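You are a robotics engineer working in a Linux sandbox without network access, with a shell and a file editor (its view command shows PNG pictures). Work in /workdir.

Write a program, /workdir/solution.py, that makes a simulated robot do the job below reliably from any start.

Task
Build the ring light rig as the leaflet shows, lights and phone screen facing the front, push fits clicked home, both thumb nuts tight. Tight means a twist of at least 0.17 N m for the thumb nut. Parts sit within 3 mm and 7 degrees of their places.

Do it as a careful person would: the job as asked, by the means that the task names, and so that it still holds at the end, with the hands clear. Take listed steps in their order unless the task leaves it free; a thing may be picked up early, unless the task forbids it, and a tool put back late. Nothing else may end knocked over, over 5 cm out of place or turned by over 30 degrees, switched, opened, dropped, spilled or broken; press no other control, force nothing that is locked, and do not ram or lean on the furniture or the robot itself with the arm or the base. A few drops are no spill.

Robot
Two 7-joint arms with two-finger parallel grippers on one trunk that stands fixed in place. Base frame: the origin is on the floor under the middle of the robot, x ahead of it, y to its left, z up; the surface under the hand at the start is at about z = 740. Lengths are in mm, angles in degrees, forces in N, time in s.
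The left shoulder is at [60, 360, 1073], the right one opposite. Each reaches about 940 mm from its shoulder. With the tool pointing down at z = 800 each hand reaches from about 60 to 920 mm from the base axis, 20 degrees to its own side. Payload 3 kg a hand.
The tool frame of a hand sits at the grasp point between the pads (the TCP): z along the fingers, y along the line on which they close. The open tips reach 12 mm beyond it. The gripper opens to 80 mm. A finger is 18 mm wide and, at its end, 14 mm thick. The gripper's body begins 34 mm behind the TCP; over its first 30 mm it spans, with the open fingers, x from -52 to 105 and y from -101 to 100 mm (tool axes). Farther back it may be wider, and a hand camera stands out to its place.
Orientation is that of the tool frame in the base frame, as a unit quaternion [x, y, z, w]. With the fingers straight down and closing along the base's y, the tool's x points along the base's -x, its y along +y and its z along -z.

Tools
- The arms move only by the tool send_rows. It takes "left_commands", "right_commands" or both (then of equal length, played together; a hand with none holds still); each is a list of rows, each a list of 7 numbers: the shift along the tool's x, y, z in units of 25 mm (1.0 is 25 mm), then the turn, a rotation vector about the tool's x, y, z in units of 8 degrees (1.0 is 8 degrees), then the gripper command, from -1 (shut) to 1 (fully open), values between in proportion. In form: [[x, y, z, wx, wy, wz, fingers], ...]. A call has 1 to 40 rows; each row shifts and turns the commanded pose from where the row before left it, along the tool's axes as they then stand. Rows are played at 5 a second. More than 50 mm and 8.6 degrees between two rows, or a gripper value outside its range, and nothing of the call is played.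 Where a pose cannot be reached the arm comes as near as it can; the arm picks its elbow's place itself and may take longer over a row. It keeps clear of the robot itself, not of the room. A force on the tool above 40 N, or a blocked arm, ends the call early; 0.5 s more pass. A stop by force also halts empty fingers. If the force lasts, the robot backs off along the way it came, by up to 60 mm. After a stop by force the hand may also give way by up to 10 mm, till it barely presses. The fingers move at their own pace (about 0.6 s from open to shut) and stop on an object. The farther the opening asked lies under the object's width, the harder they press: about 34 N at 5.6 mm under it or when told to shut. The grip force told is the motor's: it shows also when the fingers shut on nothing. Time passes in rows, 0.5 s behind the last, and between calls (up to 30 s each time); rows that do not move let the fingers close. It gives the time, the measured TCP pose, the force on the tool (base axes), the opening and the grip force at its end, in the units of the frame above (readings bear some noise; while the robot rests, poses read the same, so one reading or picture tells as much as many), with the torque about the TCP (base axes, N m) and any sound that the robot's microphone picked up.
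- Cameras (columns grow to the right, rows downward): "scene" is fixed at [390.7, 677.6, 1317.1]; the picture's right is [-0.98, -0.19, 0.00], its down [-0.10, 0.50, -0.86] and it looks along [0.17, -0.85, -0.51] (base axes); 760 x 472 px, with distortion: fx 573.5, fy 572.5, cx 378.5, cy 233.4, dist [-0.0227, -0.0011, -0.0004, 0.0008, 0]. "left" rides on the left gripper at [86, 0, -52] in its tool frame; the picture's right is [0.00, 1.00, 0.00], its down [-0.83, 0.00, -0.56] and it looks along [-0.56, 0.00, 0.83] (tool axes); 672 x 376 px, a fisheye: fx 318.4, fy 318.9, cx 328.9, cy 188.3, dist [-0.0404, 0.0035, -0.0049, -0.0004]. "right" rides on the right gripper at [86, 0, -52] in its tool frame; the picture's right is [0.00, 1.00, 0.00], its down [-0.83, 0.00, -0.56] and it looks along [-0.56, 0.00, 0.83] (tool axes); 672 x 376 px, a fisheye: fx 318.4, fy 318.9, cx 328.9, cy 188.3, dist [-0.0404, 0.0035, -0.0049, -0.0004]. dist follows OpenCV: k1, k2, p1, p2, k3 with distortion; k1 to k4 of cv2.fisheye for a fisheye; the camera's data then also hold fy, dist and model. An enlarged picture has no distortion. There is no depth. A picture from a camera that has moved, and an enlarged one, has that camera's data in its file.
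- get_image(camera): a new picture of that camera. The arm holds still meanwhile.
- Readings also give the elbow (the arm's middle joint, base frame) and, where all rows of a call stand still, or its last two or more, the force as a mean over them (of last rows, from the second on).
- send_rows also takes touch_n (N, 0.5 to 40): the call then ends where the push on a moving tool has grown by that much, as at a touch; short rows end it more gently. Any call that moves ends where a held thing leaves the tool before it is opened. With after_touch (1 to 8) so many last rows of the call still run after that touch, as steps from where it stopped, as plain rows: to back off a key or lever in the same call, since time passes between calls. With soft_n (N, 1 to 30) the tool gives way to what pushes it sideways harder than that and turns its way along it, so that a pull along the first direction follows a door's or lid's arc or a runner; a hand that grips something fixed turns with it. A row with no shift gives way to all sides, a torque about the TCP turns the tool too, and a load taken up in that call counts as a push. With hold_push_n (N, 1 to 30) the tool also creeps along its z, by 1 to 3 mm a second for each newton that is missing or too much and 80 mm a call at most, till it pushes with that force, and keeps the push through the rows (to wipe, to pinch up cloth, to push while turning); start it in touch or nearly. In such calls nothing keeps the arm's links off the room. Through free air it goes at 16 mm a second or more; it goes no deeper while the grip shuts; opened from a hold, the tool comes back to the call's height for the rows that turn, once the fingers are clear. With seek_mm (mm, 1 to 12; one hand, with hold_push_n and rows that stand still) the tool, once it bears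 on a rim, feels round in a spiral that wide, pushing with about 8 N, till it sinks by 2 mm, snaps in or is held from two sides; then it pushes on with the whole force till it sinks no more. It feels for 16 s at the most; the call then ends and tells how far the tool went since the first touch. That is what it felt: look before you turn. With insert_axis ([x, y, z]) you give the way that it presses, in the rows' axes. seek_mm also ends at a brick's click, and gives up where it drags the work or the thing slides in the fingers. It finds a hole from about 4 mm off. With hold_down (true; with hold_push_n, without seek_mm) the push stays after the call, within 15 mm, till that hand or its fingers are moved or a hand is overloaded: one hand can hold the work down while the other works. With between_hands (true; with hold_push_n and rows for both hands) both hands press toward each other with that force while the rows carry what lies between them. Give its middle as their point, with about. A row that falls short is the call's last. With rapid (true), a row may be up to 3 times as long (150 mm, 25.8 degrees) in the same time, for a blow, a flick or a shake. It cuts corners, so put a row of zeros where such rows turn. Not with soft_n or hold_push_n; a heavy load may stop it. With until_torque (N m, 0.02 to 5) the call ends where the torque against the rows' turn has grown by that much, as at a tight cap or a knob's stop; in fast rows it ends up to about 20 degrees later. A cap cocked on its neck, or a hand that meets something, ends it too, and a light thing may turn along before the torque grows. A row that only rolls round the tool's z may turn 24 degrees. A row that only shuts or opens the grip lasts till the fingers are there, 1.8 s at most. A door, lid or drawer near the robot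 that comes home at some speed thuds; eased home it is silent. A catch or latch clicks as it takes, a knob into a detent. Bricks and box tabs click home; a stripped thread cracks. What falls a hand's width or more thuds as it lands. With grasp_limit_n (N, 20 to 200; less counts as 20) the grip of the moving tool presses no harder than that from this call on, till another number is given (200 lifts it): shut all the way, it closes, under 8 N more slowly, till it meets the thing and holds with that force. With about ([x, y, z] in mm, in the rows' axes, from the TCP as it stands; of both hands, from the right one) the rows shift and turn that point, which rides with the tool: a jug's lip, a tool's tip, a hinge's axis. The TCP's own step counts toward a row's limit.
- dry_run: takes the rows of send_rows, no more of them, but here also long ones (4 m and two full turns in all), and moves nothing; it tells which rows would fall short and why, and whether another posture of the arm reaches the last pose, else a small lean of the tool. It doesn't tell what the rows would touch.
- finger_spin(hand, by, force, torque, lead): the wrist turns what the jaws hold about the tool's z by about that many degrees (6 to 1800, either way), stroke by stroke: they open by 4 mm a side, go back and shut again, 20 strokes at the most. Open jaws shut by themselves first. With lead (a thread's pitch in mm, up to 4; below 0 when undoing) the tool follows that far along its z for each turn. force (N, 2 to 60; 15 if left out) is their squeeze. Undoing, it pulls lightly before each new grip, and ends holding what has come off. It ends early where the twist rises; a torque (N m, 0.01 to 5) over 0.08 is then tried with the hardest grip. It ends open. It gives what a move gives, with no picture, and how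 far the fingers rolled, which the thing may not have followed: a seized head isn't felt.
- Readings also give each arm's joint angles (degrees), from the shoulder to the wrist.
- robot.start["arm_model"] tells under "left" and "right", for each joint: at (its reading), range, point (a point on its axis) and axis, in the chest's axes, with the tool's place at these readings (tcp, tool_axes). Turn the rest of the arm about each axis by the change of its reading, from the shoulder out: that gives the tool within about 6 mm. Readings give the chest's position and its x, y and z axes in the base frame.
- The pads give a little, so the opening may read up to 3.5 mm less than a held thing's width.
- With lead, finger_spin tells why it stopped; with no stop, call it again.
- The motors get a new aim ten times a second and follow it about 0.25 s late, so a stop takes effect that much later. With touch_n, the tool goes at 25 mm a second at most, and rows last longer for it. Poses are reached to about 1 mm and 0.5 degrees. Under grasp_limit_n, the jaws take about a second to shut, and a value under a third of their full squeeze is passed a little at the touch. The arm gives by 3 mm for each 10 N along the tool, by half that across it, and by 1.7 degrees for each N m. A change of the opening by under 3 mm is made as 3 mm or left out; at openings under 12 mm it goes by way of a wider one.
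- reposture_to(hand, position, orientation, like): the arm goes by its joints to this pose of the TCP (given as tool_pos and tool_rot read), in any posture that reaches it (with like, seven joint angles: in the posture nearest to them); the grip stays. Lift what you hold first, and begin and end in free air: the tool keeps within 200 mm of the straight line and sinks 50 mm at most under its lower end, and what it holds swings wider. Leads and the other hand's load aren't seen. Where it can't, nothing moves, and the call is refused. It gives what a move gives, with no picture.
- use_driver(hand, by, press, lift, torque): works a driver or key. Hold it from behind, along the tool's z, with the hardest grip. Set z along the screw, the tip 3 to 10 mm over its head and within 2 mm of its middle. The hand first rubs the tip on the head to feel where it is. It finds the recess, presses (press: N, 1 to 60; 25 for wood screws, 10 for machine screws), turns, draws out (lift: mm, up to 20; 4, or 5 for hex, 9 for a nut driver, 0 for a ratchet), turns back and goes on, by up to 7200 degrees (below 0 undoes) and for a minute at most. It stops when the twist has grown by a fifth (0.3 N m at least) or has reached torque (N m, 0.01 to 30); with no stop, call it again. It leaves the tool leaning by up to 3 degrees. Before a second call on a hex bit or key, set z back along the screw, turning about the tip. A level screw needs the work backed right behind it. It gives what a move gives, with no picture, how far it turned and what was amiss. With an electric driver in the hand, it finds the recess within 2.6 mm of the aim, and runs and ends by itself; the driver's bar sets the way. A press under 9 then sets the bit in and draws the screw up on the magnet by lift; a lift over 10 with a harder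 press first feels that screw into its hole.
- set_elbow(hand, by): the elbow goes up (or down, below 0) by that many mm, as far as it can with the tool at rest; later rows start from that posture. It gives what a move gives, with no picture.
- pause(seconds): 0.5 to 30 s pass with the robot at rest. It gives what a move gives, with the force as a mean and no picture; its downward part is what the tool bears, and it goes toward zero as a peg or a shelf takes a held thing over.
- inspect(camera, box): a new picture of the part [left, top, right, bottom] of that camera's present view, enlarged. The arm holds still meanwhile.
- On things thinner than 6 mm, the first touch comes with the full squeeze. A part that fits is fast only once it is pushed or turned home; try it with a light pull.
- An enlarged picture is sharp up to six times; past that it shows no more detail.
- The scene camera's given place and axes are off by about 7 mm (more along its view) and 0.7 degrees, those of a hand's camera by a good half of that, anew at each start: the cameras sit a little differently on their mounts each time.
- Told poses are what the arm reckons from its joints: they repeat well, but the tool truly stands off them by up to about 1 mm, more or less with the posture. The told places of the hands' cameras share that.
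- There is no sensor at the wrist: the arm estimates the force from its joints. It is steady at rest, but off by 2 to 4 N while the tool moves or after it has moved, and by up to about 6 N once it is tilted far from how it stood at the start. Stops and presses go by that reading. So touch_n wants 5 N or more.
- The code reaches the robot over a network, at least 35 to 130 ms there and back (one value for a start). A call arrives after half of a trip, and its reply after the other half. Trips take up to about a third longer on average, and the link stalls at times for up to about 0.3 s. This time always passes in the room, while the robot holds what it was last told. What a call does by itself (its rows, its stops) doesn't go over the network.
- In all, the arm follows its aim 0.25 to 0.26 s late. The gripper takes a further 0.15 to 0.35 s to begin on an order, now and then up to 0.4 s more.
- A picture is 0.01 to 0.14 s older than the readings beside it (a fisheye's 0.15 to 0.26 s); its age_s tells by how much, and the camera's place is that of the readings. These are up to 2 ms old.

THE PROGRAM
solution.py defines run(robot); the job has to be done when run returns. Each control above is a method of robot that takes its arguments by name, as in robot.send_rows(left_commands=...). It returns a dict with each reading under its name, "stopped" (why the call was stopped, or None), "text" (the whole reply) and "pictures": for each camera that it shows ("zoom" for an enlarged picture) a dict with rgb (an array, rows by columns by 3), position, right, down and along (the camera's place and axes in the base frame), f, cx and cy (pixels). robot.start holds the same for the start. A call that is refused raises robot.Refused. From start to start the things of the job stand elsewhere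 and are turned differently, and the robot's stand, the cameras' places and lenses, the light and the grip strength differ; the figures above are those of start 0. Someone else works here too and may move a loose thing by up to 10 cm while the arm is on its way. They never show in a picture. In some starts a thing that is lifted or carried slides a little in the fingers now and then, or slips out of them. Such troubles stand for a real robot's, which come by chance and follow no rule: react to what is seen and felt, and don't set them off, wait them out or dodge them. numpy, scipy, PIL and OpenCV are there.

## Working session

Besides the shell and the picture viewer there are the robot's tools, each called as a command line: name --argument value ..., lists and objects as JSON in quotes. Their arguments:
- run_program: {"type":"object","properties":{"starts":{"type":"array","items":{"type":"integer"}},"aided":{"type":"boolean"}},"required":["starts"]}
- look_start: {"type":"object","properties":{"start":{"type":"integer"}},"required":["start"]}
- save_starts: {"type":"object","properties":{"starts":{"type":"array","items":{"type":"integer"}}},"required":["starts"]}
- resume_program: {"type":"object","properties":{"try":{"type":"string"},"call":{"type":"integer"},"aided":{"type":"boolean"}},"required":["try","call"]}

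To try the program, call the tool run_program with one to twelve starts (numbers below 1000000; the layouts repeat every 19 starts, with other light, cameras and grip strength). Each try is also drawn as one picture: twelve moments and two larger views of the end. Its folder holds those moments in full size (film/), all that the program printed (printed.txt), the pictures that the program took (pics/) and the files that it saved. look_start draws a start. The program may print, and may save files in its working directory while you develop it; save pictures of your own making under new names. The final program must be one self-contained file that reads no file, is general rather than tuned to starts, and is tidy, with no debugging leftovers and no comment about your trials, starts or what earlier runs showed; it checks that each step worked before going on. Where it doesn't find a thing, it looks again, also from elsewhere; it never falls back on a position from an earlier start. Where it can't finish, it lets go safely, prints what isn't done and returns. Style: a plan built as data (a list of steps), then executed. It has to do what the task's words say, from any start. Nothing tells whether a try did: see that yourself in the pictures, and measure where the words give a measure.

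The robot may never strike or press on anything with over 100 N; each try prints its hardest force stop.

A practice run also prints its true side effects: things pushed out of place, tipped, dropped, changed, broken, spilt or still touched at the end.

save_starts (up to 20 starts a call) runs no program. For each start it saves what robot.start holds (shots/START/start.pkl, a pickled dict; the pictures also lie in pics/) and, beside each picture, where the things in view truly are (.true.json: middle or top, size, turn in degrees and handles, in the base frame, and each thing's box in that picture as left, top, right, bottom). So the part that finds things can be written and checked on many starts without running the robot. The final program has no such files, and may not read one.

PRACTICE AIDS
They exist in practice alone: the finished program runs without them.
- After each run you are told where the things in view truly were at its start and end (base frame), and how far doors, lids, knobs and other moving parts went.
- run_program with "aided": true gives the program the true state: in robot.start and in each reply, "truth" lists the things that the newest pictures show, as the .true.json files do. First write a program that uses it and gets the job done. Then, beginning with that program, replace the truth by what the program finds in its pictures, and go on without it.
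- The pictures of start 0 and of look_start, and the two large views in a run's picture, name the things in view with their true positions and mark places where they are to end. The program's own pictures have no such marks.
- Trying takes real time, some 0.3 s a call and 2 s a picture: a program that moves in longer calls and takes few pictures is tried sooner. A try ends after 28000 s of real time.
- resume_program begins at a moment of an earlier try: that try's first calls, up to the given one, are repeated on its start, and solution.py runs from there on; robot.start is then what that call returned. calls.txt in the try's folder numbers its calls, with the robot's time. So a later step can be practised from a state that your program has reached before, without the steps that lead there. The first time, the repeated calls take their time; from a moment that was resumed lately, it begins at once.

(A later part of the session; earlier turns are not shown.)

```bash
cd /workdir && ls -la . src dev && cat src/00_header.py src/10_geometry.py
```

```text
.:
total 56
drwxr-xr-x  8 agent agent  4096 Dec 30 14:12 .
drwxr-xr-x 22 root  root   4096 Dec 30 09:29 ..
drwxr-xr-x  2 agent agent  4096 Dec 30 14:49 dev
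drwxr-xr-x  2 agent agent  4096 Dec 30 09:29 pics
drwxr-xr-x 21 agent agent  4096 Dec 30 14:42 runs
drwxr-xr-x 21 agent agent  4096 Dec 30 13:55 shots
-rw-r--r--  1 agent agent 19202 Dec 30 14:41 solution.py
drwxr-xr-x  2 agent agent  4096 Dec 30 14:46 src
drwxr-xr-x  3 agent agent  4096 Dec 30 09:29 start0

dev:
total 64376
drwxr-xr-x 2 agent agent     4096 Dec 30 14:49 .
drwxr-xr-x 8 agent agent     4096 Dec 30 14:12 ..
-rw-r--r-- 1 agent agent     1550 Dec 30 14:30 armlit.py
-rw-r--r-- 1 agent agent     3321 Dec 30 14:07 ba.py
-rw-r--r-- 1 agent agent     2304 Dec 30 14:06 ba0.pkl
-rw-r--r-- 1 agent agent     1621 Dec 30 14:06 ba0.py
-rw-r--r-- 1 agent agent 44726259 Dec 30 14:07 ba1.pkl
-rw-r--r-- 1 agent agent     1027 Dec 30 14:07 ba1.py
-rw-r--r-- 1 agent agent     3569 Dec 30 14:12 base.py
-rw-r--r-- 1 agent agent     4671 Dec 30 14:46 dims.py
-rw-r--r-- 1 agent agent      779 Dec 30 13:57 e1.py
-rw-r--r-- 1 agent agent     1632 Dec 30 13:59 e2.py
-rw-r--r-- 1 agent agent     2344 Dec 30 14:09 e3.py
-rw-r--r-- 1 agent agent     2331 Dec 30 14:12 e4.py
-rw-r--r-- 1 agent agent     2616 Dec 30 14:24 e5.py
-rw-r--r-- 1 agent agent     2145 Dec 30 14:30 e6.py
-rw-r--r-- 1 agent agent     1121 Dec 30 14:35 e7.py
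-rw-r--r-- 1 agent agent      938 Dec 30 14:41 e8.py
-rw-r--r-- 1 agent agent      829 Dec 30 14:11 g1.py
-rw-r--r-- 1 agent agent     9818 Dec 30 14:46 geometry_ba.py
-rw-r--r-- 1 agent agent       83 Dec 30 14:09 head.py
-rw-r--r-- 1 agent agent     1283 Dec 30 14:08 k1.py
-rw-r--r-- 1 agent agent      419 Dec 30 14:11 k2.py
-rw-r--r-- 1 agent agent  2151119 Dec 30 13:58 leafrow0.png
-rw-r--r-- 1 agent agent  2282314 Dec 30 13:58 leafrow1.png
-rw-r--r-- 1 agent agent  2196085 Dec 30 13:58 leafrow2.png
-rw-r--r-- 1 agent agent     1986 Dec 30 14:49 lib.py
-rw-r--r-- 1 agent agent  2306328 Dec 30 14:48 m1.png
-rw-r--r-- 1 agent agent  2281818 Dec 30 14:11 m2.png
-rw-r--r-- 1 agent agent  3420679 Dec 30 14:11 m3.png
-rw-r--r-- 1 agent agent  2638179 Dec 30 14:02 m4.png
-rw-r--r-- 1 agent agent  3753983 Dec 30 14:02 m5.png
-rw-r--r-- 1 agent agent      594 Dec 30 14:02 mont.py
-rw-r--r-- 1 agent agent     1990 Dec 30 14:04 t1.py
-rw-r--r-- 1 agent agent     1182 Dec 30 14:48 t2.py
-rw-r--r-- 1 agent agent     1697 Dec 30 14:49 t3.py
-rw-r--r-- 1 agent agent      648 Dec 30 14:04 tri.py
-rw-r--r-- 1 agent agent     8072 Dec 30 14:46 views_ba.py

src:
total 60
drwxr-xr-x 2 agent agent 4096 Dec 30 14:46 .
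drwxr-xr-x 8 agent agent 4096 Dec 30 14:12 ..
-rw-r--r-- 1 agent agent  748 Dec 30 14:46 00_header.py
-rw-r--r-- 1 agent agent 9789 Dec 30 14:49 10_geometry.py
-rw-r--r-- 1 agent agent 8888 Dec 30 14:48 20_parts.py
-rw-r--r-- 1 agent agent 8370 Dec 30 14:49 30_views.py
-rw-r--r-- 1 agent agent 9063 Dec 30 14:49 40_kinematics.py
"""Builds the ring light rig with two arms.

The hand cameras find the parts by colour and measure them by fitting their shapes to the pictures' edges.
Grasps, handovers and ways through the air are planned against everything that was found. PLAN, at the end
of this file, lists the leaflet's steps; run() carries them out, checks each one and repeats it if it failed.
"""

import heapq
import itertools
from collections import namedtuple
from functools import cached_property

import cv2
import numpy as np
from scipy.spatial import ConvexHull
from scipy.spatial.distance import cdist
from scipy.spatial.transform import Rotation

TABLE = 740.0


class Trouble(Exception):
    """Something did not go as planned; the step can be tried again."""


# ---------------------------------------------------------------------------------------------
# Geometry: poses are 4 x 4 matrices, lengths are in mm, angles in degrees
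# ---------------------------------------------------------------------------------------------

X, Y, Z = np.eye(3)


def unit(v):
    v = np.asarray(v, float)
    return v / np.maximum(np.linalg.norm(v, axis=-1, keepdims=True), 1e-12)


def pose(position=(0, 0, 0), rotation=np.eye(3)):
    T = np.eye(4)
    T[:3, :3], T[:3, 3] = rotation, position
    return T


def shift(x=0.0, y=0.0, z=0.0):
    return pose((x, y, z))


def turn(axis, degrees=1.0):
    return pose(rotation=cv2.Rodrigues(np.radians(degrees) * np.asarray(axis, float))[0])


inverse = np.linalg.inv


def apply(T, points):
    """Points moved by a pose, or by each of a stack of poses."""
    moved = np.asarray(points) @ np.swapaxes(T[..., :3, :3], -1, -2)
    return moved + (T[..., None, :3, 3] if np.ndim(points) > 1 else T[..., :3, 3])


def axes(z, y):
    """The rotation with this z axis whose y axis is nearest to y."""
    z = unit(z)
    y = unit(y - z * np.dot(y, z))
    return np.column_stack([np.cross(y, z), y, z])


def from_twist(v):
    """The pose of a shift (mm) and a rotation vector (degrees)."""
    return pose(v[:3], turn(v[3:])[:3, :3])


def rotation_vectors(R):
    """The rotation vectors (radians) of many rotations that fall short of a half turn."""
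    skew = (R - R.transpose(0, 2, 1))[:, [2, 0, 1], [1, 2, 0]] / 2
    return unit(skew) * np.arctan2(np.linalg.norm(skew, axis=1), (np.trace(R, axis1=1, axis2=2) - 1) / 2)[:, None]


def to_twist(T):
    return np.r_[T[:3, 3], Rotation.from_matrix(T[:3, :3]).as_rotvec(degrees=True)]


def apart(A, B):
    """The distance and the angle between two poses."""
    v = to_twist(inverse(A) @ B)
    return np.linalg.norm(v[:3]), np.linalg.norm(v[3:])


def angle_between(a, b):
    return np.degrees(np.arccos(np.clip(np.dot(unit(a), unit(b)), -1, 1)))


def align(a, b):
    """The least turn that takes direction a to direction b."""
    axis = np.cross(unit(a), unit(b))
    if np.linalg.norm(axis) < 1e-9:
        axis = np.cross(a, X if abs(unit(a)[0]) < 0.9 else Y)
    return turn(unit(axis), angle_between(a, b))


class Solid:
    """A convex body, lofted through rings that have equally many points."""

    def __init__(self, rings, colour, crease=35):
        rings = np.asarray(rings, float)
        levels, n = rings.shape[:2]
        self.points, self.colour = rings.reshape(-1, 3), colour
        index = lambda i, j: i * n + j % n
        self.faces = [[index(i, j), index(i, j + 1), index(i + 1, j + 1), index(i + 1, j)]
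                      for i in range(levels - 1) for j in range(n)]
        self.faces += [list(range(n)), list(range((levels - 1) * n, levels * n))]
        middle, planes = self.points.mean(0), []
        for face in self.faces:
            corners = self.points[face]
            normal = unit(np.cross(corners, np.roll(corners, -1, 0)).sum(0))
            normal *= np.sign(normal @ (corners.mean(0) - middle))
            planes.append(np.r_[normal, -(self.points @ normal).max()])
        self.planes = np.array(planes)
        cap = len(self.faces) - 2
        self.edges = [(index(i, j), index(i, j + 1), index(i - 1, j) if i else cap,
                       index(i, j) if i < levels - 1 else cap + 1) for i in range(levels) for j in range(n)]
        self.edges += [(index(i, j), index(i + 1, j), index(i, j - 1), index(i, j))
                       for i in range(levels - 1) for j in range(n)]
        self.crease = np.cos(np.radians(crease))


def outline(half_x, half_y, radius=0.0, steps=1):
    """A rectangle about the origin, its corners rounded."""
    points = []
    for k, (sx, sy) in enumerate([(1, 1), (-1, 1), (-1, -1), (1, -1)]):
        for a in np.radians(90 * k + np.linspace(0, 90, steps + 1)) if radius else [0]:
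            points.append([sx * (half_x - radius) + radius * np.cos(a), sy * (half_y - radius) + radius * np.sin(a)])
    return np.array(points)


def circle(radius, n=32):
    a = np.radians(360 / n * np.arange(n))
    return radius * np.column_stack([np.cos(a), np.sin(a)])


def level(points, z, x=0.0, y=0.0):
    return np.column_stack([points + (x, y), np.full(len(points), float(z))])


def box(xs, ys, zs, colour, bevel=0.0):
    x, y, half_x, half_y = np.mean(xs), np.mean(ys), np.ptp(xs) / 2, np.ptp(ys) / 2
    if not bevel:
        return Solid([level(outline(half_x, half_y), z, x, y) for z in zs], colour)
    rim, side = outline(half_x - bevel, half_y - bevel, 0.1), outline(half_x, half_y, bevel)
    rings = [(rim, zs[0]), (side, zs[0] + bevel), (side, zs[1] - bevel), (rim, zs[1])]
    return Solid([level(ring, z, x, y) for ring, z in rings], colour, crease=70)


def peg(half, zs, colour, x=0.0, y=0.0):
    rings = [(half, zs[0]), (half, zs[1] - 2), (half - 1.5, zs[1])]
    return Solid([level(outline(h, h), z, x, y) for h, z in rings], colour)


def lathe(profile, colour, x=0.0, y=0.0, n=32, crease=35):
    return Solid([level(circle(r, n), z, x, y) for r, z in profile], colour, crease)


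def upright(points, y):
    """Points of the x-z plane at this y."""
    return np.column_stack([points[:, 0], np.full(len(points), float(y)), points[:, 1]])


class Shape:
    """A rigid thing: convex solids, and marks (closed lines on its faces, with the face's normal)."""

    def __init__(self, solids, marks=(), step=2.0):
        self.solids = solids
        self.points = np.vstack([s.points for s in solids])
        self.low, self.high = self.points.min(0), self.points.max(0)
        self.middle = (self.low + self.high) / 2
        self.radius = np.linalg.norm(self.points - self.middle, axis=1).max()
        self.planes = np.vstack([s.planes for s in solids])
        self.first = np.cumsum([0] + [len(s.planes) for s in solids])[:-1]
        lines = [(s.points[i], s.points[j], s.planes[a, :3], s.planes[b, :3], s.planes[a, :3] @ s.planes[b, :3] < s.crease, k)
                 for k, s in enumerate(solids) for i, j, a, b in s.edges]
        lines += [(p, q, normal, normal, True, -1) for loop, normal in marks for p, q in zip(loop, np.roll(loop, -1, 0))]
        start, end, normal_a, normal_b, sharp, owner = (np.array(column) for column in zip(*lines))
        length = np.linalg.norm(end - start, axis=1)
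        count = np.where(length < 0.15 * step, 0, np.ceil(length / step)).astype(int)
        line = np.repeat(np.arange(len(count)), count)
        along = np.concatenate([(np.arange(c) + 0.5) / max(c, 1) for c in count])
        at = start[line] + along[:, None] * (end - start)[line]
        keep = owner[line] < 0
        keep[~keep] = self._exposed(at[~keep], normal_a[line][~keep], normal_b[line][~keep], owner[line][~keep])
        line = line[keep]
        self.edge, self.share = at[keep], length[line] / count[line] / step
        self.tangent, self.sharp = unit(end - start)[line], sharp[line]
        self.normal_a, self.normal_b = normal_a[line], normal_b[line]
        self.spacing = 1.5 * step
        self._cover(self.spacing)

    def _exposed(self, at, normal_a, normal_b, owner):
        """Edge points that do not lie on a joint between two solids of one colour."""
        colours = np.array([s.colour for s in self.solids])
        alike = colours[owner][:, None] == colours
        inward_a = unit(normal_a * np.sum(normal_a * normal_b, 1, keepdims=True) - normal_b)
        inward_b = unit(normal_b * np.sum(normal_a * normal_b, 1, keepdims=True) - normal_a)
        covered_a = self.depths(at + 0.05 * normal_a + 0.2 * inward_a) < 0
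        covered_b = self.depths(at + 0.05 * normal_b + 0.2 * inward_b) < 0
        later = owner[:, None] < np.arange(len(colours))
        return ~((covered_a | covered_b) & (alike | later)).any(1) & ~(covered_a.any(1) & covered_b.any(1))

    def _cover(self, step):
        """Spreads points evenly over the outer surface."""
        skin, normals, colours, count = [], [], [], 0.0
        for solid in self.solids:
            for face, plane in zip(solid.faces, solid.planes):
                a = solid.points[face].mean(0)
                for b, c in zip(solid.points[face], np.roll(solid.points[face], -1, 0)):
                    new = count + np.linalg.norm(np.cross(b - a, c - a)) / 2 / step ** 2
                    for k in range(int(count), int(new)):
                        u, v = k * 0.754877666 % 1, k * 0.569840291 % 1
                        u, v = (u, v) if u + v < 1 else (1 - u, 1 - v)
                        skin.append(a + u * (b - a) + v * (c - a))
                        normals.append(plane[:3])
                        colours.append(solid.colour)
                    count = new
        skin, normals = np.array(skin), np.array(normals)
        outer = self.distance(skin + 0.2 * normals) > 0
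        self.skin, self.skin_normal, self.skin_colour = skin[outer], normals[outer], np.array(colours)[outer]

    def depths(self, points):
        return np.maximum.reduceat(points @ self.planes[:, :3].T + self.planes[:, 3], self.first, axis=1)

    def distance(self, points):
        """A lower bound of the points' distance from the shape; negative inside."""
        return self.depths(points).min(1)

    def hides(self, points, eye):
        """Whether the shape stands between each point and the eye."""
        near = points @ self.planes[:, :3].T + self.planes[:, 3]
        slope = self.planes[:, :3] @ eye + self.planes[:, 3] - near
        slope[np.abs(slope) < 1e-9] = 1e-9
        cut = -near / slope
        enter = np.maximum.reduceat(np.where(slope < 0, cut, 0), self.first, axis=1)
        leave = np.minimum.reduceat(np.where(slope > 0, cut, 1), self.first, axis=1)
        return (np.maximum(enter, 0) < np.minimum(leave, 1)).any(1)
```

```bash
cd /workdir && cat src/20_parts.py
```

```text
# ---------------------------------------------------------------------------------------------
# The parts. Each has its own frame: z up and the front toward -y, as it sits in the finished rig
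# ---------------------------------------------------------------------------------------------

Pinch = namedtuple("Pinch", "centre across width cost", defaults=[0.0])
Grasps = namedtuple("Grasps", "poses widths costs")


class Kind:
    """What is known of a kind of thing: its shape, the colour to find it by, into how many equal turns
    about z it is symmetric, and where the fingers may pinch it."""

    def __init__(self, shape, colour, turns=1, pinches=(), hull=None, rests=None):
        self.shape, self.hull, self.colour, self.pinches = shape, hull or shape, colour, pinches
        self.symmetry = np.array([turn(Z, 360 * k / turns) for k in range(turns)])
        self.round = turns > 4
        self.weight_at = shape.skin.mean(0)
        if rests is not None:
            self.rests = rests

    @cached_property
    def rests(self):
        """The poses in which it can lie still on the plane z = 0."""
        hull, found = ConvexHull(self.shape.points), []
        for plane in hull.equations[np.argsort(-(hull.equations[:, :3] @ self.weight_at + hull.equations[:, 3]))]:
            alike = lambda d: (abs(angle_between(d, Z) - angle_between(plane[:3], Z)) if self.round else
                               min(angle_between(S[:3, :3] @ d, plane[:3]) for S in self.symmetry)) < 12
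            T = shift(z=-plane[3]) @ align(plane[:3], -Z)
            points, weight = apply(T, self.shape.points), apply(T, self.weight_at)
            foot = ConvexHull(points[points[:, 2] < 0.6, :2]).equations
            inset = -np.max(foot[:, :2] @ weight[:2] + foot[:, 2])
            if inset > (0 if self.round else 0.1 * weight[2]) and not any(alike(d) for d, _ in found):
                found.append((plane[:3], T))
        return [T for _, T in found]

    @cached_property
    def grasps(self):
        """Tool poses in the thing's frame (but for its symmetry) in which the hand is clear of it."""
        found = []
        for pinch in self.pinches:
            across = unit(pinch.across)
            first = unit(np.cross(across, np.cross(Z if abs(across[2]) < 0.99 else X, across)))
            for lean, side, back in itertools.product(range(0, 360, 15), (1, -1), (0, 5)):
                T = pose(pinch.centre, axes(turn(across, lean)[:3, :3] @ first, side * across)) @ shift(z=-back)
                found.append((T, pinch.width, pinch.cost + 0.1 * back))
        grasps = Grasps(*map(np.array, zip(*found)))
        centres, radii = hand_balls(grasps.poses, np.minimum(grasps.widths + 8, 80))
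        return pick_out(grasps, clearance(centres, radii, [(self.hull, np.eye(4))], 2) > 0.5)

    @cached_property
    def outer_points(self):
        """A few hundred points that stand for it when it is carried."""
        corners = np.unique(np.round(self.hull.points / 3), axis=0, return_index=True)[1]
        return np.vstack([self.hull.points[corners], self.hull.skin[::max(1, len(self.hull.skin) // 250)]])


def pick_out(table, rows):
    """These rows of a tuple of equally long arrays."""
    return type(table)(*(column[rows] for column in table))


def square_mark(half, z, facing):
    return level(outline(half, half), z), facing * Z


def round_mark(radius, z, facing, x=0.0):
    return level(circle(radius), z, x), facing * Z


def base():
    slab = Solid([level(outline(90 - inset, 70 - inset, 24.5 - inset, 4), z) for inset, z in
                  [(1.5, 0), (0, 1.5), (0, 18.5), (1.5, 20)]], "black", crease=70)
    text = box((-40, 40), (-61, -43), (20, 20.02), "any")
    shape = Shape([slab, peg(8, (20, 42), "steel", y=10), text], step=4)
    return Kind(shape, "black", rests=[np.eye(4)], pinches=[Pinch((0, 10, 34), X, 16), Pinch((0, 10, 34), Y, 16)])


def column():
    shape = Shape([box((-12, 12), (-12, 12), (0, 90), "steel"), peg(7, (90, 124), "steel")], [square_mark(9, 0, -1)])
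    return Kind(shape, "steel", turns=4, pinches=[
        Pinch((0, 0, 105), X, 14), Pinch((0, 0, 74), X, 24, 0.2), Pinch((0, 0, 45), X, 24, 0.4)])


def bar():
    solids = [box((-145, 145), (-18, 18), (0, 12), "grey"), box((-14, 14), (-66, -18), (0, 12), "grey"),
              peg(7, (12, 30), "steel", y=-52)]
    solids += [lathe([(2.7, 12), (2.7, 31)], "steel", x=x, n=12) for x in (-70, 70)]
    solids += [box((95 * s, 145 * s), (15 * t, 18 * t), (12, 16), "grey") for s in (-1, 1) for t in (-1, 1)]
    pinches = [Pinch((s * x, 0, 7), Y, 36, cost) for s in (-1, 1) for x, cost in [(28, 0), (48, 0.5), (110, 3)]]
    return Kind(Shape(solids, [square_mark(7.3, 12, 1), square_mark(7.3, 0, -1)], step=3), "grey",
                pinches=pinches + [Pinch((0, -33, 7), X, 28, 0.6), Pinch((0, 8, 6), Z, 12, 3)])


def holder():
    shape = Shape([box((-75, 14), (-14, 14), (0, 6), "red"), lathe([(15.2, 6), (15.2, 32)], "red", x=-56)],
                  [square_mark(3.55, 6, 1), square_mark(3.55, 0, -1), round_mark(11.6, 32, 1, -56)])
    return Kind(shape, "red", pinches=[
        Pinch((-56, 0, 19), Y, 30), Pinch((-18, 0, 4), Y, 28, 2), Pinch((-14, 0, 3), Z, 6, 1), Pinch((-56, 0, 16), Z, 32, 1)])


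def fill_light():
    solids = [box((-14, 74.5), (-14, 14), (0, 6), "black"), box((35.5, 81.5), (-13, 13), (6, 52), "black", 1.6),
              box((37.5, 79.5), (-13.1, -13), (8.5, 49), "any")]
    return Kind(Shape(solids, [square_mark(3.55, 6, 1), square_mark(3.55, 0, -1)]), "black", pinches=[
        Pinch((50, 0, 36), Y, 26), Pinch((68, 0, 36), Y, 26, 0.4), Pinch((58.5, 0, 32), X, 46, 0.8),
        Pinch((56, 0, 26), Z, 52, 1), Pinch((14, 0, 3), Z, 6, 1.5)])


def thumb_nut():
    shape = Shape([lathe([(9, 0), (9, 4)], "yellow", n=12), lathe([(13.3, 4), (13.3, 16)], "yellow")],
                  [round_mark(3.3, 16, 1), round_mark(3.3, 0, -1)])
    return Kind(shape, "yellow", turns=24, pinches=[Pinch((0, 0, 12), X, 25), Pinch((7, 0, 8), Z, 16, 1)])


def microphone():
    shape = Shape([lathe([(9.7, 0), (10.9, 1.2), (10.9, 46)], "black", crease=60),
                   lathe([(10.9, 46), (10.9, 68), (8.5, 71)], "steel", crease=70)])
    return Kind(shape, "black", turns=24, pinches=[
        Pinch((0, 0, 52), X, 22), Pinch((0, 0, 43), X, 22, 0.1), Pinch((0, 0, 15), X, 22, 0.5)])


def foam():
    shape = Shape([lathe([(18.9, 0), (18.9, 26), (18.2, 34), (15, 40), (10.5, 44), (4, 46)], "yellow", crease=70)],
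                  [round_mark(13, 0, -1)])
    return Kind(shape, "yellow", turns=24, pinches=[Pinch((0, 0, 24), X, 37), Pinch((0, 0, 12), X, 37, 0.5)])


def ring_light():
    def band(n, layers):
        spokes = circle(1, n)
        pieces = [np.array([a * 53.2, a * 79.3, b * 79.3, b * 53.2]) + (0, 105.7) for a, b in zip(spokes, np.roll(spokes, 1, 0))]
        return [Solid([upright(piece, y) for y in ys], colour) for piece in pieces for ys, colour in layers]

    stem = box((-12, 12), (-12, 12), (0, 32), "black")
    shape = Shape([stem] + band(32, [((-4, 12), "black"), ((-12, -4), "white")]), [square_mark(8.4, 0, -1)], step=4)
    pinches = []
    for spoke in circle(1, 12):
        outward = np.array([spoke[0], 0, spoke[1]])
        centre = 66 * outward + (0, 0, 105.7)
        pinches += [Pinch(centre, across, width, abs(centre[0]) / 100 + centre[2] / 300) for across, width in [(outward, 26), (Y, 24)]]
    return Kind(shape, "black", pinches=pinches, hull=Shape([stem] + band(16, [((-12, 12), "black")]), step=4))


def cradle():
    shape = Shape([box((-14, 14), (-14, 14), (0, 20), "blue"), box((-39.5, 39.5), (-9, 9), (20, 54), "blue")],
                  [square_mark(8.4, 0, -1), (level(outline(36.5, 6), 54), Z)])
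    return Kind(shape, "blue", turns=2, pinches=[
        Pinch((0, -3, 7), X, 28), Pinch((0, 3, 7), X, 28), Pinch((0, 0, 10), Y, 28, 0.3), Pinch((0, 0, 40), Y, 18),
        Pinch((27, 0, 40), Y, 18, 0.8), Pinch((27, 0, 37), Z, 34, 1)])


def phone():
    solids = [box((-35, 35), (-4.5, 4.5), (0, 142), "pink", 2), box((-32, 32), (-4.6, -4.5), (3.5, 138), "black")]
    kind = Kind(Shape(solids, [(upright(circle(3, 12) + (0, 133), -4.7), -Y)], step=3), "pink", pinches=[
        Pinch((0, 0, 128), Y, 9), Pinch((0, 0, 120), X, 70, 0.5), Pinch((0, 0, 85), X, 70, 0.5), Pinch((0, 0, 14), Y, 9, 1),
        Pinch((22, 0, 85), Y, 9, 1), Pinch((-22, 0, 85), Y, 9, 1)])
    kind.rests = [shift(z=12), shift(z=4.5) @ turn(X, -90), shift(z=4.5) @ turn(X, 90)]
    return kind


def phone_rest():
    return Kind(Shape([box((-50, 50), (-30, 30), (0, 12), "wood"), box((-44, 44), (-13, 13), (12, 30), "wood")], step=3), "wood")


def leaflet():
    side = np.array([[-96, 0], [96, 0], [44, 263], [40, 265], [-96, 2]])
    wedge = Solid([np.column_stack([np.full(len(side), x), side]) for x in (-210, 210)], "paper")
    return Kind(Shape([wedge], step=10), "white", rests=[np.eye(4)])
```

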